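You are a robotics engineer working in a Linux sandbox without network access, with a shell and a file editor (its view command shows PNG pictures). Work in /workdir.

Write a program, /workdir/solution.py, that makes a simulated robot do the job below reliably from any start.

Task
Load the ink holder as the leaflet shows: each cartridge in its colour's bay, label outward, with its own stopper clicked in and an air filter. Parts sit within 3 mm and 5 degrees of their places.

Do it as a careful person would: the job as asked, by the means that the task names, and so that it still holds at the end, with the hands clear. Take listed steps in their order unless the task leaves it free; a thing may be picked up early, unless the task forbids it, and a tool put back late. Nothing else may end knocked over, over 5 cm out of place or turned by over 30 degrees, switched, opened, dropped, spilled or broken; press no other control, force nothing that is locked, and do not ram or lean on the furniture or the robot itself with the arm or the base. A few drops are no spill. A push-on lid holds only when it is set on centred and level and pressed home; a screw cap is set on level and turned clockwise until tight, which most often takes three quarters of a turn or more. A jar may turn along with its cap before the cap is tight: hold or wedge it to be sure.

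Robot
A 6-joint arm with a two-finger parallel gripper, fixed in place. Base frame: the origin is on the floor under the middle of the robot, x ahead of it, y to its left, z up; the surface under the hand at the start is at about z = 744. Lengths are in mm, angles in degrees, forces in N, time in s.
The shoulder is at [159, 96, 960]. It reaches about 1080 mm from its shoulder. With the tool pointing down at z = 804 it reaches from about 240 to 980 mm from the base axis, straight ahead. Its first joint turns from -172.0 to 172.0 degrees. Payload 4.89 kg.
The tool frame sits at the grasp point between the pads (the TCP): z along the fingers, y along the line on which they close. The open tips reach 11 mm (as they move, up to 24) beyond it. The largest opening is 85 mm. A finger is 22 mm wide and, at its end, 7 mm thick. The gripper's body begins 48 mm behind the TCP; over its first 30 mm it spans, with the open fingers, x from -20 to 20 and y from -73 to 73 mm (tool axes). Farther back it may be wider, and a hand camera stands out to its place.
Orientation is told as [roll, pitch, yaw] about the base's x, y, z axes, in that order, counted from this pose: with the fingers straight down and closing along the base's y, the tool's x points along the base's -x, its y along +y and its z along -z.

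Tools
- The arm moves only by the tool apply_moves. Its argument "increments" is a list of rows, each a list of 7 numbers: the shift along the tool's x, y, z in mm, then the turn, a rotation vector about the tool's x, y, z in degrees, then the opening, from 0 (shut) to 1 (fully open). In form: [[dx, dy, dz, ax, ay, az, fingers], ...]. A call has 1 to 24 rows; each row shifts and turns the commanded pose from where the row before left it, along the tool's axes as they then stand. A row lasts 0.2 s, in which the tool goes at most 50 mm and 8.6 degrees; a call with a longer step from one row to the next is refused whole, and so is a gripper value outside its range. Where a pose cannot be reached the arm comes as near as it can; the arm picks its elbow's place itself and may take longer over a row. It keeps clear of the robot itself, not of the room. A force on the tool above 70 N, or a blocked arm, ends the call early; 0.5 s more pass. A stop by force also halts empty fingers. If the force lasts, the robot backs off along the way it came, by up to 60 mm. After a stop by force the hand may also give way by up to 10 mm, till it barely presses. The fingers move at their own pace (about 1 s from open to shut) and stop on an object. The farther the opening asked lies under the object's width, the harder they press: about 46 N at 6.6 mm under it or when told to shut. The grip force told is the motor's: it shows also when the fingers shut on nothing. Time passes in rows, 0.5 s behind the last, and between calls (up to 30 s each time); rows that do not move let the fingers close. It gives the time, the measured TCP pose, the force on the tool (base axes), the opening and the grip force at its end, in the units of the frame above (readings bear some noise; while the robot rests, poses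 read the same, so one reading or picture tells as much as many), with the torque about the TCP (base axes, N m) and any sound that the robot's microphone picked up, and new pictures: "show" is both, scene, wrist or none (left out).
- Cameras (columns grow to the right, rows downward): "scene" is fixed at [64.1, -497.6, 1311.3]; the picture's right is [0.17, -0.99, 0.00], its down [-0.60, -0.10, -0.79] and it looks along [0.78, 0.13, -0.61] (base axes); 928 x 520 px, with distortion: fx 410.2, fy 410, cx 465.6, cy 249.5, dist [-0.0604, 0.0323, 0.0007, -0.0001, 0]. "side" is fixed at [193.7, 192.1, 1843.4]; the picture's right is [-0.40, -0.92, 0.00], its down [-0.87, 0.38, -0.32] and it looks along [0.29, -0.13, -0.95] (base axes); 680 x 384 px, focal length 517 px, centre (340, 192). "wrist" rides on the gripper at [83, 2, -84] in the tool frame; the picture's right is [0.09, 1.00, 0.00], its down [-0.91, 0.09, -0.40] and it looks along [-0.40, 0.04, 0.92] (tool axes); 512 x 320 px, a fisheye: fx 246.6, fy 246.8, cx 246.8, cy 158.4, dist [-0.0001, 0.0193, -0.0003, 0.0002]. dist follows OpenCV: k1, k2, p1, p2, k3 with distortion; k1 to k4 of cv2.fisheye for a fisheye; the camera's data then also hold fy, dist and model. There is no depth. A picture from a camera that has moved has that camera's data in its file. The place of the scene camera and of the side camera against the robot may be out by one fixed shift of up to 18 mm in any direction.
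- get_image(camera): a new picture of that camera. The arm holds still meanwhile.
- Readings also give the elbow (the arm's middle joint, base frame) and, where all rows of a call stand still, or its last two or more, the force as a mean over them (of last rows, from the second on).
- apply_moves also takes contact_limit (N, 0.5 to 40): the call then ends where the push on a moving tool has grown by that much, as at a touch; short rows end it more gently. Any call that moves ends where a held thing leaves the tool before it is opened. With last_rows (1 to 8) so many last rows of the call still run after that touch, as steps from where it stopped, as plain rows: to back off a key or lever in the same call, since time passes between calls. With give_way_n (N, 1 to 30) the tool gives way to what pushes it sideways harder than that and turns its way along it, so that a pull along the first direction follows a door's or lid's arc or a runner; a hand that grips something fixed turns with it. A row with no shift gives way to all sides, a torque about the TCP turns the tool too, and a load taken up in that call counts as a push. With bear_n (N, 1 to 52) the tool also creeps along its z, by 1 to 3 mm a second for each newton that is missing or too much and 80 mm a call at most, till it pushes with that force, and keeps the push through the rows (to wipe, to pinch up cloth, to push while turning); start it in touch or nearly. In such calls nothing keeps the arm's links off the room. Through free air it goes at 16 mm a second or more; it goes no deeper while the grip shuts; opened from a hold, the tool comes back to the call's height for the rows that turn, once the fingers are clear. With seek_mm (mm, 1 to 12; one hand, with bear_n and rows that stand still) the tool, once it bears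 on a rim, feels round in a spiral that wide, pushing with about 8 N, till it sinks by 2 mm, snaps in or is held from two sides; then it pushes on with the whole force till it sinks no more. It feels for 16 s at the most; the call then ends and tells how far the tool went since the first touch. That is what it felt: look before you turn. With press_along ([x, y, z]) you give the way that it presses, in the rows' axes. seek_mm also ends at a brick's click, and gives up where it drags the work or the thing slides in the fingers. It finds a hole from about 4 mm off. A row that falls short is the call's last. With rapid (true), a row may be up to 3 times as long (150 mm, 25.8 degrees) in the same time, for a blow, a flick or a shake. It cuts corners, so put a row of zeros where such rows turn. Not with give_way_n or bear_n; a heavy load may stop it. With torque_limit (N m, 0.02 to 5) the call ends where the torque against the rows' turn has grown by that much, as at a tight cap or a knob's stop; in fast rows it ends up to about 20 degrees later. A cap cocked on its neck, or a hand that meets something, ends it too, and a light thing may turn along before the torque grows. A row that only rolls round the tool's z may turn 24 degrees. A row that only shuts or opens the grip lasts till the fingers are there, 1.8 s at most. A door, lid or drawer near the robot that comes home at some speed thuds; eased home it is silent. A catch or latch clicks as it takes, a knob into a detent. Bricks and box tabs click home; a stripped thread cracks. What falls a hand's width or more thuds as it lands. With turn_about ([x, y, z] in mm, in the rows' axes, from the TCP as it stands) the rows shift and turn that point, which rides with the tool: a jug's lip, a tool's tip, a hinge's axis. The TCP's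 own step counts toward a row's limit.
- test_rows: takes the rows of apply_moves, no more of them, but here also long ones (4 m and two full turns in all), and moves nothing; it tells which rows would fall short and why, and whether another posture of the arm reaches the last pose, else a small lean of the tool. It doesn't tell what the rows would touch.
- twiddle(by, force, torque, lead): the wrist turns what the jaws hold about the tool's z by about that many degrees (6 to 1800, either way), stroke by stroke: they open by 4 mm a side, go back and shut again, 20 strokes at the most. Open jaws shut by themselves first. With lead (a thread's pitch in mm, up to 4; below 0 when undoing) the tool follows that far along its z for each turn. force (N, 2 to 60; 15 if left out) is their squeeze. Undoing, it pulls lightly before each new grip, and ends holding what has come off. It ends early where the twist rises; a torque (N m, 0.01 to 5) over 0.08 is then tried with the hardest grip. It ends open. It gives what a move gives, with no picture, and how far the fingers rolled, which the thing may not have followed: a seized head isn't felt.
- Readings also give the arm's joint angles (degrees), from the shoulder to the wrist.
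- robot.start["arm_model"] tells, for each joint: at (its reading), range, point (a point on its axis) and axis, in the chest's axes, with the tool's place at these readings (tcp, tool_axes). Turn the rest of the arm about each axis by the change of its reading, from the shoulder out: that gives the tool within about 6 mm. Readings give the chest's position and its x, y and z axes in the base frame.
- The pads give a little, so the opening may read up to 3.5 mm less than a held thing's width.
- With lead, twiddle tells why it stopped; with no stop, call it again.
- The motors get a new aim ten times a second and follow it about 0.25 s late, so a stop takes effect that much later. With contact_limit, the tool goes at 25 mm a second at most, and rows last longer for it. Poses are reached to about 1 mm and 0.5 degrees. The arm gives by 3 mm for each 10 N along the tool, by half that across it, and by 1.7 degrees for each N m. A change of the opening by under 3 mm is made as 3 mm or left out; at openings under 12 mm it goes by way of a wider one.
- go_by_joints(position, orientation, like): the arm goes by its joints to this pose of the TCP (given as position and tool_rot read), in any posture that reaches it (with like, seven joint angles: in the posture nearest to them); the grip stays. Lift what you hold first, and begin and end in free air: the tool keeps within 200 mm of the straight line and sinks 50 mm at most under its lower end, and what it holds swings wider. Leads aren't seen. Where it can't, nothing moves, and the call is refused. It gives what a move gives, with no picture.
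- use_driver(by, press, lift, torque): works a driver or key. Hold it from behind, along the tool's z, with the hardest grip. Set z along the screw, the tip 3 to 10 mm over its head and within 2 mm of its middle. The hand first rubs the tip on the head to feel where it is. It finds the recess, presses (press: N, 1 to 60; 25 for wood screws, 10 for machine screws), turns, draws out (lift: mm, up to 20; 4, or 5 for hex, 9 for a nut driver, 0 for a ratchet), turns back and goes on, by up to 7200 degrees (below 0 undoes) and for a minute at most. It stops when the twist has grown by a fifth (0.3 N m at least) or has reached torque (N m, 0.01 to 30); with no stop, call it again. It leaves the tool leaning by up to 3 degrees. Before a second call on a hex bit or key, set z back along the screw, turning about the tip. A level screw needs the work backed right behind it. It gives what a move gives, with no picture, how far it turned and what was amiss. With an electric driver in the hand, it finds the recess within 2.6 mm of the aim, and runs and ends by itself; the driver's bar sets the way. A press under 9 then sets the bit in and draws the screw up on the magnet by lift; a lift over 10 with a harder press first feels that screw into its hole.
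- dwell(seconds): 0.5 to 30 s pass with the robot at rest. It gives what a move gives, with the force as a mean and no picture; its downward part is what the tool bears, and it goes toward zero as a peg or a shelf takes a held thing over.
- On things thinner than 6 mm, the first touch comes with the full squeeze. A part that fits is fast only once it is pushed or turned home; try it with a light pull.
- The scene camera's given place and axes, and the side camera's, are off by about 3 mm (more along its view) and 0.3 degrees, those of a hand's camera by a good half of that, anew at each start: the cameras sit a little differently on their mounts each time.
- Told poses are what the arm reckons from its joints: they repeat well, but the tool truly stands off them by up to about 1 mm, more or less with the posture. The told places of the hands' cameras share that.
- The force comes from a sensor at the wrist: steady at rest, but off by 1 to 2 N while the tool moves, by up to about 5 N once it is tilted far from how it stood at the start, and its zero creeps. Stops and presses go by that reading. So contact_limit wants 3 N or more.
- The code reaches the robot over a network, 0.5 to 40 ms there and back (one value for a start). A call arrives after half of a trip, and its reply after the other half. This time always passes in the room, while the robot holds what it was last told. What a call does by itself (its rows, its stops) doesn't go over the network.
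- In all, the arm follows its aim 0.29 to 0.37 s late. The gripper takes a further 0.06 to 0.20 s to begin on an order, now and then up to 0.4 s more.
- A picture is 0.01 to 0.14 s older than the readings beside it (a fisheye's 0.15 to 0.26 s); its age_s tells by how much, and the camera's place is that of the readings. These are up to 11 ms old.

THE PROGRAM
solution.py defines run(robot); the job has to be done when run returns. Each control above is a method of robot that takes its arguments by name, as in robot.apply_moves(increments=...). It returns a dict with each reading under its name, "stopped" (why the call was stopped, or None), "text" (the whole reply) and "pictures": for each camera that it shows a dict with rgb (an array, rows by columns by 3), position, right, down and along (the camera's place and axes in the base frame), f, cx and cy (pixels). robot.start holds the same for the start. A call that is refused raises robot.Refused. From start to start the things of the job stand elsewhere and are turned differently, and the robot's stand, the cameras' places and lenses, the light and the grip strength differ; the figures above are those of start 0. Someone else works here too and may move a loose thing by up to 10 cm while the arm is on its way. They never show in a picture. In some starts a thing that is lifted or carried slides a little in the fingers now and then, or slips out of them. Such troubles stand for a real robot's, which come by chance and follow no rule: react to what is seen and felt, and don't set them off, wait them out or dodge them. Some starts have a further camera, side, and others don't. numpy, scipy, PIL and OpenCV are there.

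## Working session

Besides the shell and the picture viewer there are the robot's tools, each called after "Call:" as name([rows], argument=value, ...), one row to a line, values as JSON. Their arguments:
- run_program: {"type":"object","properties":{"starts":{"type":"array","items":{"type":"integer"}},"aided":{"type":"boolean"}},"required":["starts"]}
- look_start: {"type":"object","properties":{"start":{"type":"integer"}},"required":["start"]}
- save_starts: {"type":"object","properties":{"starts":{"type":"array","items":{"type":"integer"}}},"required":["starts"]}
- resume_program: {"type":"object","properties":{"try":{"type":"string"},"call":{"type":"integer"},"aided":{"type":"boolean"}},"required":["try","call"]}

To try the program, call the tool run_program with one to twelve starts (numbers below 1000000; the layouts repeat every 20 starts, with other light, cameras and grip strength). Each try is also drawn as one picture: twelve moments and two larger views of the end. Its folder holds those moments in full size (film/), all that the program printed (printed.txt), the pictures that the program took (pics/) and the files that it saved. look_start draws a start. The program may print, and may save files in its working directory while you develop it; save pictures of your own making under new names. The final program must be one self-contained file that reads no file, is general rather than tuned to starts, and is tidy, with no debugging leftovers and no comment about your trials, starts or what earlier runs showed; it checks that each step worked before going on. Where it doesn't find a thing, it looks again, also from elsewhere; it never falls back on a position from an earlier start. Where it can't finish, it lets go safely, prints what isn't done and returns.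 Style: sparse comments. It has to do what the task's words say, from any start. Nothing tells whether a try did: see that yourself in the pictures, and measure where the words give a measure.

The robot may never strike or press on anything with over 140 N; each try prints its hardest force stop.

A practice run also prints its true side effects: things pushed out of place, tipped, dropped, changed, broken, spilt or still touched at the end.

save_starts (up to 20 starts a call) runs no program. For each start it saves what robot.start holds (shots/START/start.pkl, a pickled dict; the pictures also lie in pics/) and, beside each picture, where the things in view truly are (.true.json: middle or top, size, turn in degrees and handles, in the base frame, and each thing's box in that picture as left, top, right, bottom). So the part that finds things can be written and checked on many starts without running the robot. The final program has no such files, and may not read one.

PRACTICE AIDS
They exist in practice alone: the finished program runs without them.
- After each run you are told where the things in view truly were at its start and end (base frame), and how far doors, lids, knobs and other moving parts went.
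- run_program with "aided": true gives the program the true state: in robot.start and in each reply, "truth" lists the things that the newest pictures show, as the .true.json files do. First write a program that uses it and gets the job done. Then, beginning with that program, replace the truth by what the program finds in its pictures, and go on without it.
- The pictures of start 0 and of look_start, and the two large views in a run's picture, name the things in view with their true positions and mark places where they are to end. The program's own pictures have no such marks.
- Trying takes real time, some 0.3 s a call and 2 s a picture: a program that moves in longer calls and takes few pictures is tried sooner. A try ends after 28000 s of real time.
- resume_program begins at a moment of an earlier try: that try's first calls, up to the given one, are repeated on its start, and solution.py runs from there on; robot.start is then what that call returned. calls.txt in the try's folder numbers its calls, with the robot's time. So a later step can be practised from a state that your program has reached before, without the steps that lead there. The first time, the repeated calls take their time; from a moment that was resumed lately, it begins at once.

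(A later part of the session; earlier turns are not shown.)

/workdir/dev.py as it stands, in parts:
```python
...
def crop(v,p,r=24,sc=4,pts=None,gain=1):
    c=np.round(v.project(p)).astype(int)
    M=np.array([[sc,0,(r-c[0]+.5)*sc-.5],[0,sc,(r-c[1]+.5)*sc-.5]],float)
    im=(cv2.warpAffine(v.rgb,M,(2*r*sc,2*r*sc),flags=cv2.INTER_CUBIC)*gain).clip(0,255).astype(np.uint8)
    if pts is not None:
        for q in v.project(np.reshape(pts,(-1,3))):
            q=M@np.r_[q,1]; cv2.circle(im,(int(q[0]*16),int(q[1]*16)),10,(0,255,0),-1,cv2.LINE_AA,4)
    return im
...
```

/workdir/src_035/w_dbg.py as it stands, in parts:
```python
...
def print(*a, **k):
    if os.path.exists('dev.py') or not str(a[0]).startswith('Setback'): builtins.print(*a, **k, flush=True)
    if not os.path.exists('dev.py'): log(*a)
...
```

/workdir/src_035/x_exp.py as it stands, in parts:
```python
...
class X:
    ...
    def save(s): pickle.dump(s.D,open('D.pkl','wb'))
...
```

Call:
run_program(starts=[520,521,522,523,524,525,526,527,528,529])

```text
start 520: the program ran to its end; ended at 2062 s after 960 calls; force stops 0; side effects: none; picture: runs/035_start520/film.png
truly, at the start (base frame, mm): black ink cartridge middle [398.0, -54.0, 792.0], turned -179.0 degrees; air filter middle [590.0, -17.0, 772.0], turned -105.0 degrees; cyan ink cartridge middle [553.0, 124.0, 792.0], turned 72.0 degrees; air filter middle [367.0, -329.0, 760.0], turned -72.0 degrees; magenta ink cartridge middle [605.0, 357.0, 792.0], turned 160.0 degrees; air filter middle [345.0, -273.0, 760.0], turned -126.0 degrees; yellow ink cartridge middle [704.0, 160.0, 792.0], turned -150.0 degrees; air filter middle [643.0, -577.0, 760.0], turned 111.0 degrees; orange ink cartridge middle [502.0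, 260.0, 792.0], turned -115.0 degrees; air filter middle [432.0, -208.0, 760.0], turned -125.0 degrees; grey ink cartridge middle [568.0, 283.0, 792.0], turned -11.0 degrees; air filter middle [733.0, -157.0, 754.0], turned 84.0 degrees; black stopper middle [456.0, -105.0, 752.0], turned 102.0 degrees; cyan stopper middle [418.0, -383.0, 752.0], turned -139.0 degrees; magenta stopper middle [686.0, -232.0, 752.0], turned 10.0 degrees; yellow stopper middle [487.0, -23.0, 752.0], turned -61.0 degrees
truly, at the end (base frame, mm): black ink cartridge middle [575.0, 26.0, 804.0], turned -94.0 degrees; air filter middle [587.0, -22.0, 854.0], turned 39.0 degrees; cyan ink cartridge middle [573.0, -22.0, 804.0], turned -94.0 degrees; air filter middle [581.0, -116.0, 854.0], turned -71.0 degrees; magenta ink cartridge middle [569.0, -69.0, 804.0], turned -94.0 degrees; air filter middle [584.0, -69.0, 854.0], turned -125.0 degrees; yellow ink cartridge middle [567.0, -116.0, 804.0], turned -93.0 degrees; air filter middle [575.0, -211.0, 854.0], turned 112.0 degrees; orange ink cartridge middle [563.0, -162.0, 804.0], turned -93.0 degrees; air filter middle [590.0, 25.0, 854.0], turned -125.0 degrees; grey ink cartridge middle [560.0, -209.0, 804.0], turned -94.0 degrees; air filter middle [578.0, -163.0, 854.0], turned -176.0 degrees; black stopper middle [561.0, 27.0, 853.0], turned 158.0 degrees; cyan stopper middle [558.0, -21.0, 853.0], turned 142.0 degrees; magenta stopper middle [555.0, -68.0, 853.0], turned 104.0 degrees; yellow stopper middle [552.0, -115.0, 853.0], turned -136.0 degrees
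Setback: there is no room to grip a filter.
Setback: it has slid in the fingers.
Setback: it has slid in the fingers.
The holder is loaded.

start 521: the program ran to its end; ended at 1792 s after 838 calls; force stops 0; side effects: none; picture: runs/035_start521/film.png
truly, at the start (base frame, mm): black ink cartridge middle [604.0, 126.0, 788.0], turned -15.0 degrees; air filter middle [620.0, -154.0, 756.0], turned 85.0 degrees; cyan ink cartridge middle [845.0, 437.0, 788.0], turned -178.0 degrees; air filter middle [894.0, 27.0, 756.0], turned -71.0 degrees; magenta ink cartridge middle [746.0, 459.0, 788.0], turned 65.0 degrees; air filter middle [885.0, 236.0, 756.0], turned 40.0 degrees; yellow ink cartridge middle [556.0, 354.0, 788.0], turned 68.0 degrees; air filter middle [542.0, 97.0, 756.0], turned 26.0 degrees; orange ink cartridge middle [592.0, 223.0, 788.0], turned -12.0 degrees; air filter middle [896.0, -166.0, 756.0], turned -4.0 degrees; grey ink cartridge middle [731.0, 571.0, 788.0], turned 34.0 degrees; air filter middle [811.0, 178.0, 756.0], turned -85.0 degrees; black stopper middle [767.0, -186.0, 748.0], turned -129.0 degrees; cyan stopper middle [744.0, 61.0, 760.0], turned 11.0 degrees; magenta stopper middle [661.0, -245.0, 748.0], turned -135.0 degrees; yellow stopper middle [807.0, -14.0, 748.0], turned 67.0 degrees
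truly, at the end (base frame, mm): black ink cartridge middle [727.0, 298.0, 800.0], turned -84.0 degrees; air filter middle [760.0, 112.0, 850.0], turned 85.0 degrees; cyan ink cartridge middle [731.0, 252.0, 800.0], turned -84.0 degrees; air filter middle [751.0, 206.0, 850.0], turned -70.0 degrees; magenta ink cartridge middle [736.0, 204.0, 800.0], turned -84.0 degrees; air filter middle [746.0, 253.0, 850.0], turned 41.0 degrees; yellow ink cartridge middle [741.0, 158.0, 800.0], turned -84.0 degrees; air filter middle [756.0, 160.0, 850.0], turned -133.0 degrees; orange ink cartridge middle [746.0, 111.0, 800.0], turned -84.0 degrees; air filter middle [765.0, 67.0, 850.0], turned -4.0 degrees; grey ink cartridge middle [751.0, 65.0, 800.0], turned -84.0 degrees; air filter middle [741.0, 299.0, 850.0], turned 110.0 degrees; black stopper middle [712.0, 297.0, 850.0], turned -125.0 degrees; cyan stopper middle [717.0, 250.0, 850.0], turned 178.0 degrees; magenta stopper middle [722.0, 203.0, 850.0], turned -139.0 degrees; yellow stopper middle [726.0, 157.0, 850.0], turned 139.0 degrees
Setback: there is no room to grip a stopper.
Setback: it slipped out of the fingers.
Setback: it lies badly in the fingers.
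The holder is loaded.

start 522: the program ran to its end; ended at 1763 s after 848 calls; force stops 0; side effects: none; picture: runs/035_start522/film.png
truly, at the start (base frame, mm): black ink cartridge middle [539.0, 270.0, 786.0], turned 20.0 degrees; air filter middle [699.0, -191.0, 754.0], turned -147.0 degrees; cyan ink cartridge middle [649.0, 359.0, 786.0], turned 69.0 degrees; air filter middle [713.0, -237.0, 748.0], turned -68.0 degrees; magenta ink cartridge middle [530.0, 195.0, 786.0], turned -175.0 degrees; air filter middle [741.0, -375.0, 754.0], turned 167.0 degrees; yellow ink cartridge middle [491.0, 405.0, 786.0], turned -174.0 degrees; air filter middle [551.0, -161.0, 754.0], turned -63.0 degrees; orange ink cartridge middle [732.0, 230.0, 786.0], turned 1.0 degrees; air filter middle [768.0, -202.0, 754.0], turned 101.0 degrees; grey ink cartridge middle [619.0, 234.0, 786.0], turned -164.0 degrees; air filter middle [703.0, -116.0, 754.0], turned 154.0 degrees; black stopper middle [477.0, -59.0, 746.0], turned -172.0 degrees; cyan stopper middle [440.0, 13.0, 746.0], turned 16.0 degrees; magenta stopper middle [504.0, -170.0, 746.0], turned 70.0 degrees; yellow stopper middle [724.0, -298.0, 746.0], turned -149.0 degrees
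truly, at the end (base frame, mm): black ink cartridge middle [629.0, 91.0, 798.0], turned -92.0 degrees; air filter middle [640.0, -3.0, 848.0], turned -146.0 degrees; cyan ink cartridge middle [627.0, 44.0, 798.0], turned -92.0 degrees; air filter middle [637.0, -97.0, 848.0], turned -135.0 degrees; magenta ink cartridge middle [625.0, -3.0, 798.0], turned -92.0 degrees; air filter middle [635.0, -144.0, 848.0], turned 168.0 degrees; yellow ink cartridge middle [624.0, -50.0, 798.0], turned -92.0 degrees; air filter middle [644.0, 90.0, 848.0], turned -63.0 degrees; orange ink cartridge middle [622.0, -97.0, 798.0], turned -92.0 degrees; air filter middle [638.0, -51.0, 848.0], turned 101.0 degrees; grey ink cartridge middle [621.0, -144.0, 798.0], turned -92.0 degrees; air filter middle [642.0, 43.0, 848.0], turned 155.0 degrees; black stopper middle [614.0, 91.0, 848.0], turned -149.0 degrees; cyan stopper middle [613.0, 45.0, 848.0], turned 179.0 degrees; magenta stopper middle [611.0, -2.0, 848.0], turned -138.0 degrees; yellow stopper middle [609.0, -49.0, 848.0], turned 177.0 degrees
Setback: it slipped out of the fingers.
Setback: it has slid in the fingers.
Setback: it slipped out of the fingers.
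The holder is loaded.

start 523: the program ran to its end; ended at 2255 s after 1030 calls; force stops 0; side effects: none; picture: runs/035_start523/film.png
truly, at the start (base frame, mm): black ink cartridge middle [515.0, 232.0, 782.0], turned -108.0 degrees; air filter middle [510.0, -9.0, 750.0], turned 179.0 degrees; cyan ink cartridge middle [709.0, 344.0, 782.0], turned 153.0 degrees; air filter middle [761.0, -8.0, 746.0], turned 47.0 degrees; magenta ink cartridge middle [700.0, 202.0, 782.0], turned -73.0 degrees; air filter middle [700.0, -68.0, 750.0], turned -24.0 degrees; yellow ink cartridge middle [422.0, 148.0, 782.0], turned -84.0 degrees; air filter middle [509.0, -114.0, 750.0], turned 96.0 degrees; orange ink cartridge middle [801.0, -18.0, 782.0], turned 24.0 degrees; air filter middle [768.0, -232.0, 750.0], turned 114.0 degrees; grey ink cartridge middle [615.0, 431.0, 782.0], turned 23.0 degrees; air filter middle [764.0, -295.0, 750.0], turned 42.0 degrees; black stopper middle [529.0, -418.0, 742.0], turned -87.0 degrees; cyan stopper middle [470.0, -141.0, 742.0], turned 93.0 degrees; magenta stopper middle [764.0, -347.0, 742.0], turned 92.0 degrees; yellow stopper middle [696.0, -397.0, 742.0], turned 127.0 degrees
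truly, at the end (base frame, mm): black ink cartridge middle [618.0, 91.0, 794.0], turned -88.0 degrees; air filter middle [634.0, 43.0, 844.0], turned 178.0 degrees; cyan ink cartridge middle [619.0, 43.0, 794.0], turned -87.0 degrees; air filter middle [637.0, -3.0, 844.0], turned 29.0 degrees; magenta ink cartridge middle [622.0, -3.0, 794.0], turned -87.0 degrees; air filter middle [632.0, 91.0, 844.0], turned 32.0 degrees; yellow ink cartridge middle [624.0, -51.0, 794.0], turned -87.0 degrees; air filter middle [638.0, -50.0, 844.0], turned 96.0 degrees; orange ink cartridge middle [626.0, -98.0, 794.0], turned -87.0 degrees; air filter middle [640.0, -97.0, 844.0], turned 114.0 degrees; grey ink cartridge middle [628.0, -145.0, 794.0], turned -87.0 degrees; air filter middle [642.0, -144.0, 844.0], turned 42.0 degrees; black stopper middle [603.0, 90.0, 843.0], turned 148.0 degrees; cyan stopper middle [605.0, 42.0, 843.0], turned -175.0 degrees; magenta stopper middle [607.0, -4.0, 843.0], turned 168.0 degrees; yellow stopper middle [609.0, -51.0, 843.0], turned -155.0 degrees
Setback: the fingers met something.
Setback: it slipped out of the fingers.
Setback: it slipped out of the fingers.
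Setback: it slipped out of the fingers.
Setback: it slipped out of the fingers.
The holder is loaded.

start 524: the program ran to its end; ended at 1663 s after 779 calls; force stops 0; side effects: none; picture: runs/035_start524/film.png
truly, at the start (base frame, mm): black ink cartridge middle [698.0, 100.0, 792.0], turned -82.0 degrees; air filter middle [619.0, -90.0, 760.0], turned 5.0 degrees; cyan ink cartridge middle [726.0, 195.0, 792.0], turned -102.0 degrees; air filter middle [756.0, -254.0, 760.0], turned -178.0 degrees; magenta ink cartridge middle [639.0, 309.0, 792.0], turned 99.0 degrees; air filter middle [807.0, -471.0, 760.0], turned 11.0 degrees; yellow ink cartridge middle [773.0, 85.0, 792.0], turned 167.0 degrees; air filter middle [584.0, -184.0, 760.0], turned -76.0 degrees; orange ink cartridge middle [867.0, 210.0, 792.0], turned 177.0 degrees; air filter middle [846.0, -295.0, 760.0], turned -35.0 degrees; grey ink cartridge middle [577.0, -11.0, 792.0], turned 64.0 degrees; air filter middle [835.0, -242.0, 760.0], turned 76.0 degrees; black stopper middle [561.0, -476.0, 752.0], turned 56.0 degrees; cyan stopper middle [546.0, -416.0, 752.0], turned 37.0 degrees; magenta stopper middle [571.0, -256.0, 752.0], turned -38.0 degrees; yellow stopper middle [760.0, -150.0, 752.0], turned -53.0 degrees
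truly, at the end (base frame, mm): black ink cartridge middle [702.0, 26.0, 804.0], turned -92.0 degrees; air filter middle [714.0, -22.0, 854.0], turned 5.0 degrees; cyan ink cartridge middle [700.0, -21.0, 804.0], turned -92.0 degrees; air filter middle [716.0, 25.0, 854.0], turned -177.0 degrees; magenta ink cartridge middle [698.0, -69.0, 804.0], turned -92.0 degrees; air filter middle [706.0, -210.0, 854.0], turned 11.0 degrees; yellow ink cartridge middle [696.0, -116.0, 804.0], turned -92.0 degrees; air filter middle [713.0, -69.0, 854.0], turned -77.0 degrees; orange ink cartridge middle [694.0, -162.0, 804.0], turned -92.0 degrees; air filter middle [709.0, -163.0, 854.0], turned -34.0 degrees; grey ink cartridge middle [692.0, -209.0, 804.0], turned -92.0 degrees; air filter middle [710.0, -116.0, 854.0], turned 60.0 degrees; black stopper middle [687.0, 26.0, 854.0], turned 178.0 degrees; cyan stopper middle [685.0, -21.0, 854.0], turned 157.0 degrees; magenta stopper middle [684.0, -68.0, 854.0], turned 178.0 degrees; yellow stopper middle [682.0, -115.0, 854.0], turned 148.0 degrees
The holder is loaded.

start 525: the program ran to its end; ended at 2110 s after 934 calls; force stops 0; side effects: none; picture: runs/035_start525/film.png
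truly, at the start (base frame, mm): black ink cartridge middle [797.0, 171.0, 787.0], turned 127.0 degrees; air filter middle [823.0, -224.0, 755.0], turned 83.0 degrees; cyan ink cartridge middle [510.0, -52.0, 787.0], turned -16.0 degrees; air filter middle [757.0, -147.0, 755.0], turned 110.0 degrees; magenta ink cartridge middle [786.0, 265.0, 787.0], turned -72.0 degrees; air filter middle [714.0, -156.0, 755.0], turned -104.0 degrees; yellow ink cartridge middle [531.0, 171.0, 787.0], turned 105.0 degrees; air filter middle [817.0, -162.0, 755.0], turned -114.0 degrees; orange ink cartridge middle [559.0, 351.0, 787.0], turned 176.0 degrees; air filter middle [517.0, -233.0, 755.0], turned 19.0 degrees; grey ink cartridge middle [816.0, 66.0, 787.0], turned 153.0 degrees; air filter middle [689.0, -426.0, 755.0], turned -82.0 degrees; black stopper middle [648.0, -377.0, 747.0], turned -112.0 degrees; cyan stopper middle [519.0, -350.0, 747.0], turned -56.0 degrees; magenta stopper middle [591.0, -12.0, 747.0], turned -140.0 degrees; orange stopper middle [562.0, -184.0, 747.0], turned -1.0 degrees
truly, at the end (base frame, mm): black ink cartridge middle [661.0, 133.0, 799.0], turned -88.0 degrees; air filter middle [681.0, -8.0, 849.0], turned 83.0 degrees; cyan ink cartridge middle [663.0, 86.0, 799.0], turned -88.0 degrees; air filter middle [678.0, 86.0, 849.0], turned 136.0 degrees; magenta ink cartridge middle [664.0, 39.0, 799.0], turned -88.0 degrees; air filter middle [675.0, 133.0, 849.0], turned -179.0 degrees; yellow ink cartridge middle [667.0, -8.0, 799.0], turned -88.0 degrees; air filter middle [678.0, 40.0, 849.0], turned -114.0 degrees; orange ink cartridge middle [668.0, -55.0, 799.0], turned -88.0 degrees; air filter middle [683.0, -55.0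, 849.0], turned 19.0 degrees; grey ink cartridge middle [670.0, -102.0, 799.0], turned -88.0 degrees; air filter middle [684.0, -101.0, 849.0], turned -82.0 degrees; black stopper middle [647.0, 132.0, 849.0], turned -143.0 degrees; cyan stopper middle [649.0, 85.0, 849.0], turned -179.0 degrees; magenta stopper middle [650.0, 39.0, 849.0], turned 128.0 degrees; yellow stopper middle [652.0, -9.0, 849.0], turned -73.0 degrees
Setback: there is no room to grip a stopper.
Setback: there is no room to grip a stopper.
Setback: the fingers did not close on it as planned.
The holder is loaded.

start 526: the program ran to its end; ended at 1681 s after 782 calls; force stops 0; side effects: none; picture: runs/035_start526/film.png
truly, at the start (base frame, mm): black ink cartridge middle [433.0, 446.0, 787.0], turned 77.0 degrees; air filter middle [770.0, -93.0, 755.0], turned 5.0 degrees; cyan ink cartridge middle [679.0, 403.0, 787.0], turned 124.0 degrees; air filter middle [735.0, 84.0, 752.0], turned -62.0 degrees; magenta ink cartridge middle [735.0, 352.0, 787.0], turned -152.0 degrees; air filter middle [705.0, -28.0, 755.0], turned -21.0 degrees; yellow ink cartridge middle [748.0, 242.0, 787.0], turned -11.0 degrees; air filter middle [490.0, -10.0, 755.0], turned -94.0 degrees; orange ink cartridge middle [503.0, 237.0, 787.0], turned -131.0 degrees; air filter middle [798.0, -196.0, 755.0], turned -32.0 degrees; grey ink cartridge middle [584.0, 589.0, 787.0], turned -24.0 degrees; air filter middle [495.0, 80.0, 755.0], turned 52.0 degrees; black stopper middle [511.0, 153.0, 747.0], turned -74.0 degrees; cyan stopper middle [715.0, -232.0, 747.0], turned -41.0 degrees; magenta stopper middle [725.0, -270.0, 747.0], turned -87.0 degrees; yellow stopper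 middle [559.0, 120.0, 747.0], turned -87.0 degrees
truly, at the end (base frame, mm): black ink cartridge middle [607.0, 239.0, 799.0], turned -83.0 degrees; air filter middle [637.0, 101.0, 850.0], turned 5.0 degrees; cyan ink cartridge middle [612.0, 192.0, 799.0], turned -83.0 degrees; air filter middle [648.0, 7.0, 850.0], turned -113.0 degrees; magenta ink cartridge middle [618.0, 146.0, 799.0], turned -83.0 degrees; air filter middle [632.0, 147.0, 850.0], turned -112.0 degrees; yellow ink cartridge middle [623.0, 99.0, 799.0], turned -83.0 degrees; air filter middle [627.0, 194.0, 849.0], turned -93.0 degrees; orange ink cartridge middle [628.0, 52.0, 799.0], turned -83.0 degrees; air filter middle [642.0, 54.0, 849.0], turned -32.0 degrees; grey ink cartridge middle [633.0, 5.0, 799.0], turned -84.0 degrees; air filter middle [621.0, 240.0, 849.0], turned 52.0 degrees; black stopper middle [592.0, 237.0, 849.0], turned -152.0 degrees; cyan stopper middle [597.0, 190.0, 849.0], turned -173.0 degrees; magenta stopper middle [603.0, 144.0, 849.0], turned 152.0 degrees; yellow stopper middle [608.0, 97.0, 849.0], turned 136.0 degrees
The holder is loaded.

start 527: the program ran to its end; ended at 1740 s after 829 calls; force stops 0; side effects: none; picture: runs/035_start527/film.png
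truly, at the start (base frame, mm): black ink cartridge middle [858.0, 13.0, 789.0], turned -154.0 degrees; air filter middle [536.0, -280.0, 757.0], turned 163.0 degrees; cyan ink cartridge middle [665.0, 257.0, 789.0], turned -83.0 degrees; air filter middle [832.0, -172.0, 757.0], turned -154.0 degrees; magenta ink cartridge middle [601.0, 358.0, 789.0], turned -108.0 degrees; air filter middle [533.0, -394.0, 757.0], turned 87.0 degrees; yellow ink cartridge middle [486.0, 174.0, 789.0], turned 16.0 degrees; air filter middle [682.0, -237.0, 757.0], turned 116.0 degrees; orange ink cartridge middle [790.0, 239.0, 789.0], turned -49.0 degrees; air filter middle [599.0, -186.0, 757.0], turned -88.0 degrees; grey ink cartridge middle [801.0, 360.0, 789.0], turned 59.0 degrees; air filter middle [799.0, -39.0, 754.0], turned 155.0 degrees; black stopper middle [590.0, -384.0, 749.0], turned 10.0 degrees; cyan stopper middle [754.0, -26.0, 750.0], turned 179.0 degrees; magenta stopper middle [798.0, -389.0, 749.0], turned 122.0 degrees; yellow stopper middle [858.0, -63.0, 749.0], turned 85.0 degrees
truly, at the end (base frame, mm): black ink cartridge middle [683.0, 106.0, 801.0], turned -87.0 degrees; air filter middle [710.0, -81.0, 851.0], turned 163.0 degrees; cyan ink cartridge middle [687.0, 59.0, 801.0], turned -87.0 degrees; air filter middle [702.0, 60.0, 852.0], turned -155.0 degrees; magenta ink cartridge middle [689.0, 12.0, 801.0], turned -86.0 degrees; air filter middle [712.0, -128.0, 851.0], turned 87.0 degrees; yellow ink cartridge middle [692.0, -35.0, 801.0], turned -86.0 degrees; air filter middle [707.0, -34.0, 852.0], turned -28.0 degrees; orange ink cartridge middle [695.0, -82.0, 801.0], turned -87.0 degrees; air filter middle [704.0, 13.0, 852.0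], turned -88.0 degrees; grey ink cartridge middle [698.0, -129.0, 801.0], turned -86.0 degrees; air filter middle [698.0, 107.0, 851.0], turned 174.0 degrees; black stopper middle [669.0, 105.0, 851.0], turned -177.0 degrees; cyan stopper middle [672.0, 58.0, 851.0], turned 102.0 degrees; magenta stopper middle [675.0, 12.0, 851.0], turned 165.0 degrees; yellow stopper middle [678.0, -36.0, 851.0], turned -146.0 degrees
Setback: the fingers did not close on it as planned.
The holder is loaded.

start 528: the program ran to its end; ended at 1536 s after 745 calls; force stops 0; side effects: none; picture: runs/035_start528/film.png
truly, at the start (base frame, mm): black ink cartridge middle [498.0, 73.0, 787.0], turned 76.0 degrees; air filter middle [515.0, -122.0, 755.0], turned 132.0 degrees; cyan ink cartridge middle [795.0, -17.0, 787.0], turned -136.0 degrees; air filter middle [540.0, -486.0, 755.0], turned -10.0 degrees; magenta ink cartridge middle [690.0, 257.0, 787.0], turned -71.0 degrees; air filter middle [830.0, -598.0, 755.0], turned 41.0 degrees; yellow ink cartridge middle [450.0, -82.0, 787.0], turned 3.0 degrees; air filter middle [838.0, -457.0, 755.0], turned -54.0 degrees; orange ink cartridge middle [640.0, 135.0, 787.0], turned -113.0 degrees; air filter middle [489.0, -317.0, 755.0], turned 110.0 degrees; grey ink cartridge middle [525.0, -1.0, 787.0], turned -146.0 degrees; air filter middle [634.0, -365.0, 755.0], turned -40.0 degrees; black stopper middle [613.0, -249.0, 747.0], turned 85.0 degrees; cyan stopper middle [825.0, -343.0, 747.0], turned -12.0 degrees; magenta stopper middle [822.0, -500.0, 747.0], turned -149.0 degrees; yellow stopper middle [706.0, -343.0, 747.0], turned -108.0 degrees
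truly, at the end (base frame, mm): black ink cartridge middle [660.0, -55.0, 799.0], turned -86.0 degrees; air filter middle [678.0, -100.0, 849.0], turned 132.0 degrees; cyan ink cartridge middle [663.0, -101.0, 799.0], turned -86.0 degrees; air filter middle [688.0, -241.0, 849.0], turned -10.0 degrees; magenta ink cartridge middle [666.0, -148.0, 799.0], turned -86.0 degrees; air filter middle [691.0, -288.0, 849.0], turned 55.0 degrees; yellow ink cartridge middle [670.0, -195.0, 799.0], turned -86.0 degrees; air filter middle [684.0, -194.0, 850.0], turned -54.0 degrees; orange ink cartridge middle [673.0, -242.0, 799.0], turned -86.0 degrees; air filter middle [681.0, -147.0, 849.0], turned 110.0 degrees; grey ink cartridge middle [676.0, -289.0, 799.0], turned -86.0 degrees; air filter middle [675.0, -54.0, 849.0], turned 35.0 degrees; black stopper middle [646.0, -56.0, 849.0], turned 178.0 degrees; cyan stopper middle [649.0, -102.0, 849.0], turned -150.0 degrees; magenta stopper middle [652.0, -149.0, 849.0], turned -176.0 degrees; yellow stopper middle [655.0, -196.0, 849.0], turned -107.0 degrees
Setback: it slipped out of the fingers.
The holder is loaded.

start 529: the program ran to its end; ended at 1966 s after 890 calls; force stops 0; side effects: none; picture: runs/035_start529/film.png
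truly, at the start (base frame, mm): black ink cartridge middle [716.0, 265.0, 779.0], turned -66.0 degrees; air filter middle [814.0, -25.0, 741.0], turned 7.0 degrees; cyan ink cartridge middle [733.0, 357.0, 779.0], turned -92.0 degrees; air filter middle [917.0, -226.0, 747.0], turned 97.0 degrees; magenta ink cartridge middle [843.0, 335.0, 779.0], turned 71.0 degrees; air filter middle [913.0, -315.0, 747.0], turned 172.0 degrees; yellow ink cartridge middle [643.0, 257.0, 779.0], turned 13.0 degrees; air filter middle [824.0, 11.0, 741.0], turned -73.0 degrees; orange ink cartridge middle [829.0, 208.0, 779.0], turned 74.0 degrees; air filter middle [819.0, -400.0, 747.0], turned 15.0 degrees; grey ink cartridge middle [602.0, -23.0, 779.0], turned 44.0 degrees; air filter middle [910.0, -175.0, 747.0], turned 120.0 degrees; black stopper middle [654.0, -377.0, 739.0], turned -18.0 degrees; cyan stopper middle [856.0, -171.0, 739.0], turned 122.0 degrees; magenta stopper middle [880.0, -128.0, 739.0], turned -121.0 degrees; yellow stopper middle [909.0, 1.0, 739.0], turned 74.0 degrees
truly, at the end (base frame, mm): black ink cartridge middle [737.0, 132.0, 791.0], turned -85.0 degrees; air filter middle [772.0, -101.0, 841.0], turned -94.0 degrees; cyan ink cartridge middle [741.0, 85.0, 791.0], turned -85.0 degrees; air filter middle [759.0, 39.0, 841.0], turned 97.0 degrees; magenta ink cartridge middle [745.0, 38.0, 791.0], turned -85.0 degrees; air filter middle [764.0, -7.0, 841.0], turned 172.0 degrees; yellow ink cartridge middle [749.0, -9.0, 791.0], turned -85.0 degrees; air filter middle [755.0, 86.0, 841.0], turned 86.0 degrees; orange ink cartridge middle [754.0, -56.0, 791.0], turned -85.0 degrees; air filter middle [768.0, -55.0, 841.0], turned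 15.0 degrees; grey ink cartridge middle [758.0, -102.0, 791.0], turned -85.0 degrees; air filter middle [751.0, 133.0, 841.0], turned 120.0 degrees; black stopper middle [722.0, 131.0, 841.0], turned -175.0 degrees; cyan stopper middle [726.0, 84.0, 841.0], turned 152.0 degrees; magenta stopper middle [731.0, 37.0, 841.0], turned 7.0 degrees; yellow stopper middle [735.0, -10.0, 841.0], turned -130.0 degrees
Setback: the fingers met something.
Setback: the fingers met something.
Setback: it slipped out of the fingers.
The holder is loaded.
```

```bash
cd /workdir && md5sum solution.py final_035.py && wc -l solution.py && ls runs | grep 035 && ls runs/035_start520 runs/035_start520/film | head -50
```

```text
b903a2281c65f0b758173448cc9cadaa  solution.py
b903a2281c65f0b758173448cc9cadaa  final_035.py
1996 solution.py
035_start520
035_start521
035_start522
035_start523
035_start524
035_start525
035_start526
035_start527
035_start528
035_start529
runs/035_start520:
calls.txt
film
film.png
pics
printed.txt
solution.py

runs/035_start520/film:
00_0s.png
01_54s.png
02_134s.png
03_213s.png
04_334s.png
05_513s.png
06_724s.png
07_941s.png
08_1160s.png
09_1428s.png
10_1762s.png
11_2062s.png
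```

```bash
cd /workdir && python -c "
from PIL import Image
for s in range(520,530):
    im=Image.open(f'runs/035_start{s}/film.png'); print(s, im.size)
" ; ls runs/035_start520/pics | tail -8; cat chk.py | head -60; tail -n 5 runs/035_start52*/printed.txt
```

```text
520 (1280, 1000)
521 (1280, 1000)
522 (1280, 1000)
523 (1280, 1000)
524 (1280, 1000)
525 (1280, 1000)
526 (1280, 1000)
527 (1280, 1000)
528 (1280, 1000)
529 (1280, 1000)
960_wrist.json
960_wrist.png
972_wrist.json
972_wrist.png
993_wrist.json
993_wrist.png
995_wrist.json
995_wrist.png
# end pictures of a run: python chk.py RUN -> v/a.png
exec(open('/workdir/dev.py').read())
import re
ims=[];L=[]
for d in sorted(glob.glob(f'runs/{sys.argv[1]}_start*')):
    f=sorted(glob.glob(d+'/pics/*wrist.png'),key=lambda s:int(re.search(r'(\d+)_wrist',s).group(1)))[-1]
    ims.append(cv2.imread(f)[95:205,125:385,::-1]);L.append(d[-3:])
mont(ims,3,sc=1.7,labels=L)
==> runs/035_start520/printed.txt <==
Setback: there is no room to grip a filter.
Setback: it has slid in the fingers.
Setback: it has slid in the fingers.
The holder is loaded.

==> runs/035_start521/printed.txt <==
Setback: there is no room to grip a stopper.
Setback: it slipped out of the fingers.
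Setback: it lies badly in the fingers.
The holder is loaded.

==> runs/035_start522/printed.txt <==
Setback: it slipped out of the fingers.
Setback: it has slid in the fingers.
Setback: it slipped out of the fingers.
The holder is loaded.

==> runs/035_start523/printed.txt <==
Setback: it slipped out of the fingers.
Setback: it slipped out of the fingers.
Setback: it slipped out of the fingers.
Setback: it slipped out of the fingers.
The holder is loaded.

==> runs/035_start524/printed.txt <==
The holder is loaded.

==> runs/035_start525/printed.txt <==
Setback: there is no room to grip a stopper.
Setback: there is no room to grip a stopper.
Setback: the fingers did not close on it as planned.
The holder is loaded.

==> runs/035_start526/printed.txt <==
The holder is loaded.

==> runs/035_start527/printed.txt <==
Setback: the fingers did not close on it as planned.
The holder is loaded.

==> runs/035_start528/printed.txt <==
Setback: it slipped out of the fingers.
The holder is loaded.

==> runs/035_start529/printed.txt <==
Setback: the fingers met something.
Setback: the fingers met something.
Setback: it slipped out of the fingers.
The holder is loaded.
```

View /workdir/runs/035_start520/film.png

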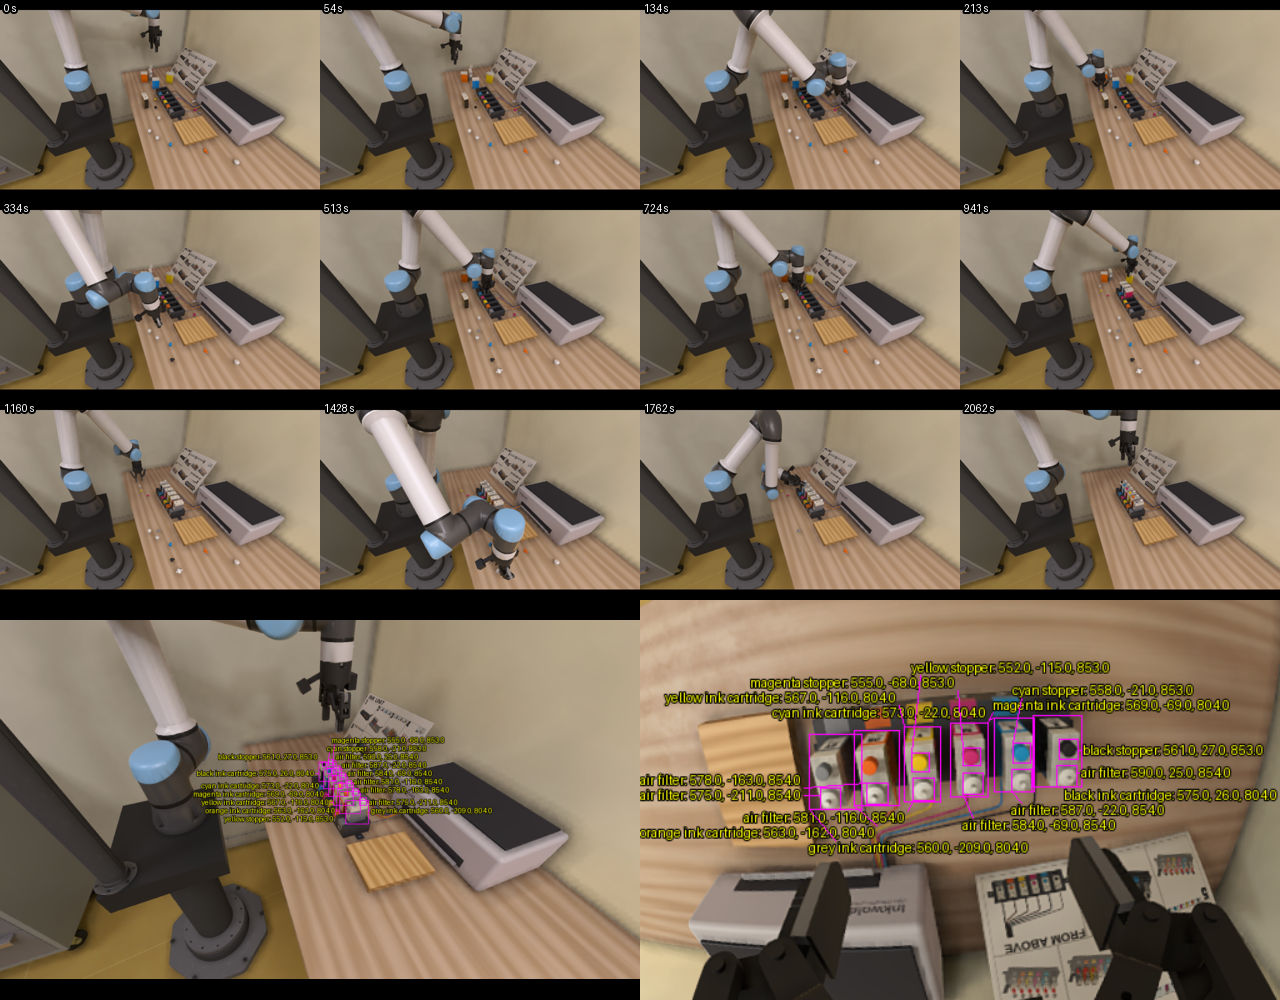

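```bash
cd /workdir && cat > ends.py <<'E'
import sys,glob
from PIL import Image, ImageDraw
ds=sorted(glob.glob(f'runs/{sys.argv[1]}_start*'))
W,H=340,150; sc=1.6
cols=3; rows=(len(ds)+cols-1)//cols
out=Image.new('RGB',(int(W*sc)*cols,int(H*sc)*rows))
for i,d in enumerate(ds):
    im=Image.open(d+'/film.png').convert('RGB').crop((775,680,775+W,680+H)).resize((int(W*sc),int(H*sc)),Image.LANCZOS)
    ImageDraw.Draw(im).text((4,int(H*sc)-14),d[-3:],fill=(255,255,255))
    out.paste(im,((i%cols)*int(W*sc),(i//cols)*int(H*sc)))
out.save(f'v/ends_{sys.argv[1]}.png')
E
python ends.py 035
```

```text
(no output)
```

View /workdir/v/ends_035.png

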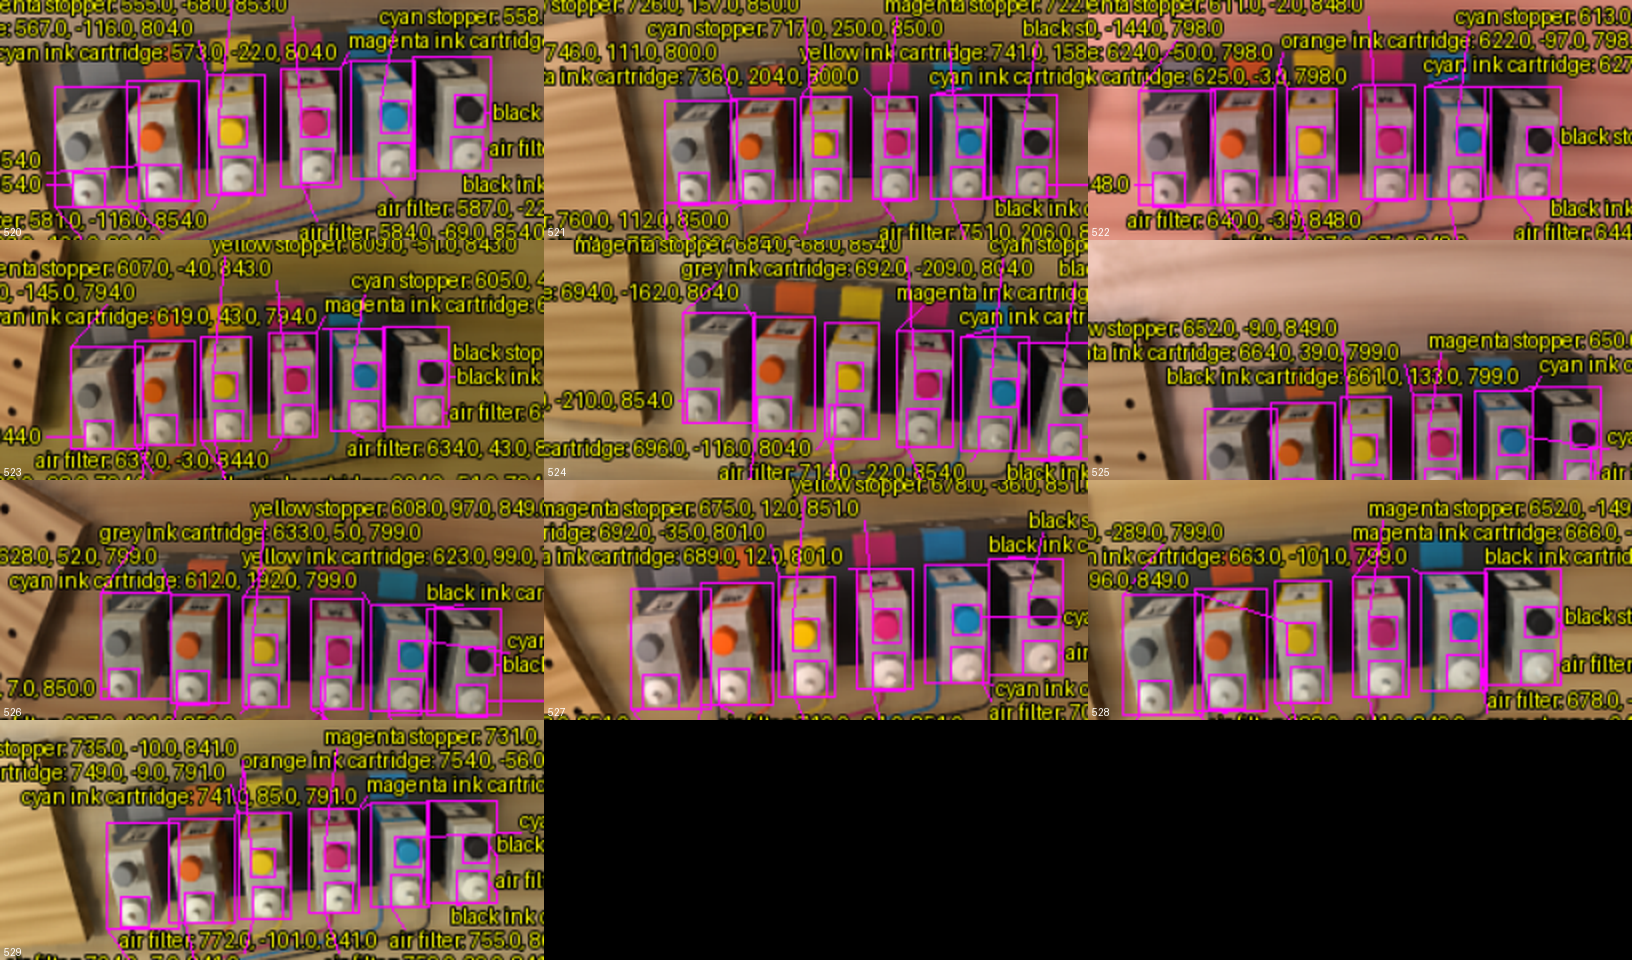

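```bash
cd /workdir; sed -n 1,40p solution.py
```

```text
"""Loads the ink holder as the leaflet shows: cartridges, then air filters, then stoppers."""
import contextlib
import functools
import itertools
import re

import cv2
import numpy as np
from scipy import ndimage
from scipy.optimize import linear_sum_assignment
from scipy.spatial.transform import Rotation

UP = np.array([0.0, 0.0, 1.0])
DOWNWARD = np.diag([-1.0, 1.0, -1.0])

# In the leaflet's order, which is also that of the bays from left to right; see tones() for the figures.
TONES = {"black": (-0.62, 0.0, -0.03), "cyan": (-0.3, -0.6, -0.33), "magenta": (-0.3, 1.0, -0.5),
         "yellow": (-0.3, 0.14, 1.1), "orange": (-0.33, 0.68, 0.8), "grey": (-0.21, 0.0, -0.05)}
COLOURS = list(TONES)
STEPS = ("cartridge", "filter", "stopper")

# Holder frame: origin on the table under its middle, x to its back, y to the left.
HOLDER = np.array([91.0, 290.0, 45.7])
BAY = np.array([57.3, 29.2])
BAY_X = 6.0
BAY_Y = 47.0 * (2.5 - np.arange(6))
BAY_FLOOR = 12.0
TAB = np.array([19.0, 28.4])
TAB_X = -36.2
BENCH = (-262, -620), (300, 590)

# Cartridge frame: origin in the middle of its top, label towards -x.
CARTRIDGE = np.array([56.0, 28.0, 95.0])
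CAP = 14.0
SEATED_Z = BAY_FLOOR + CARTRIDGE[2]
PORT_X = {"stopper": -14.5, "filter": 14.5}
PORT_RADIUS = {"stopper": 4.35, "filter": 3.6}


class Setback(Exception):
```

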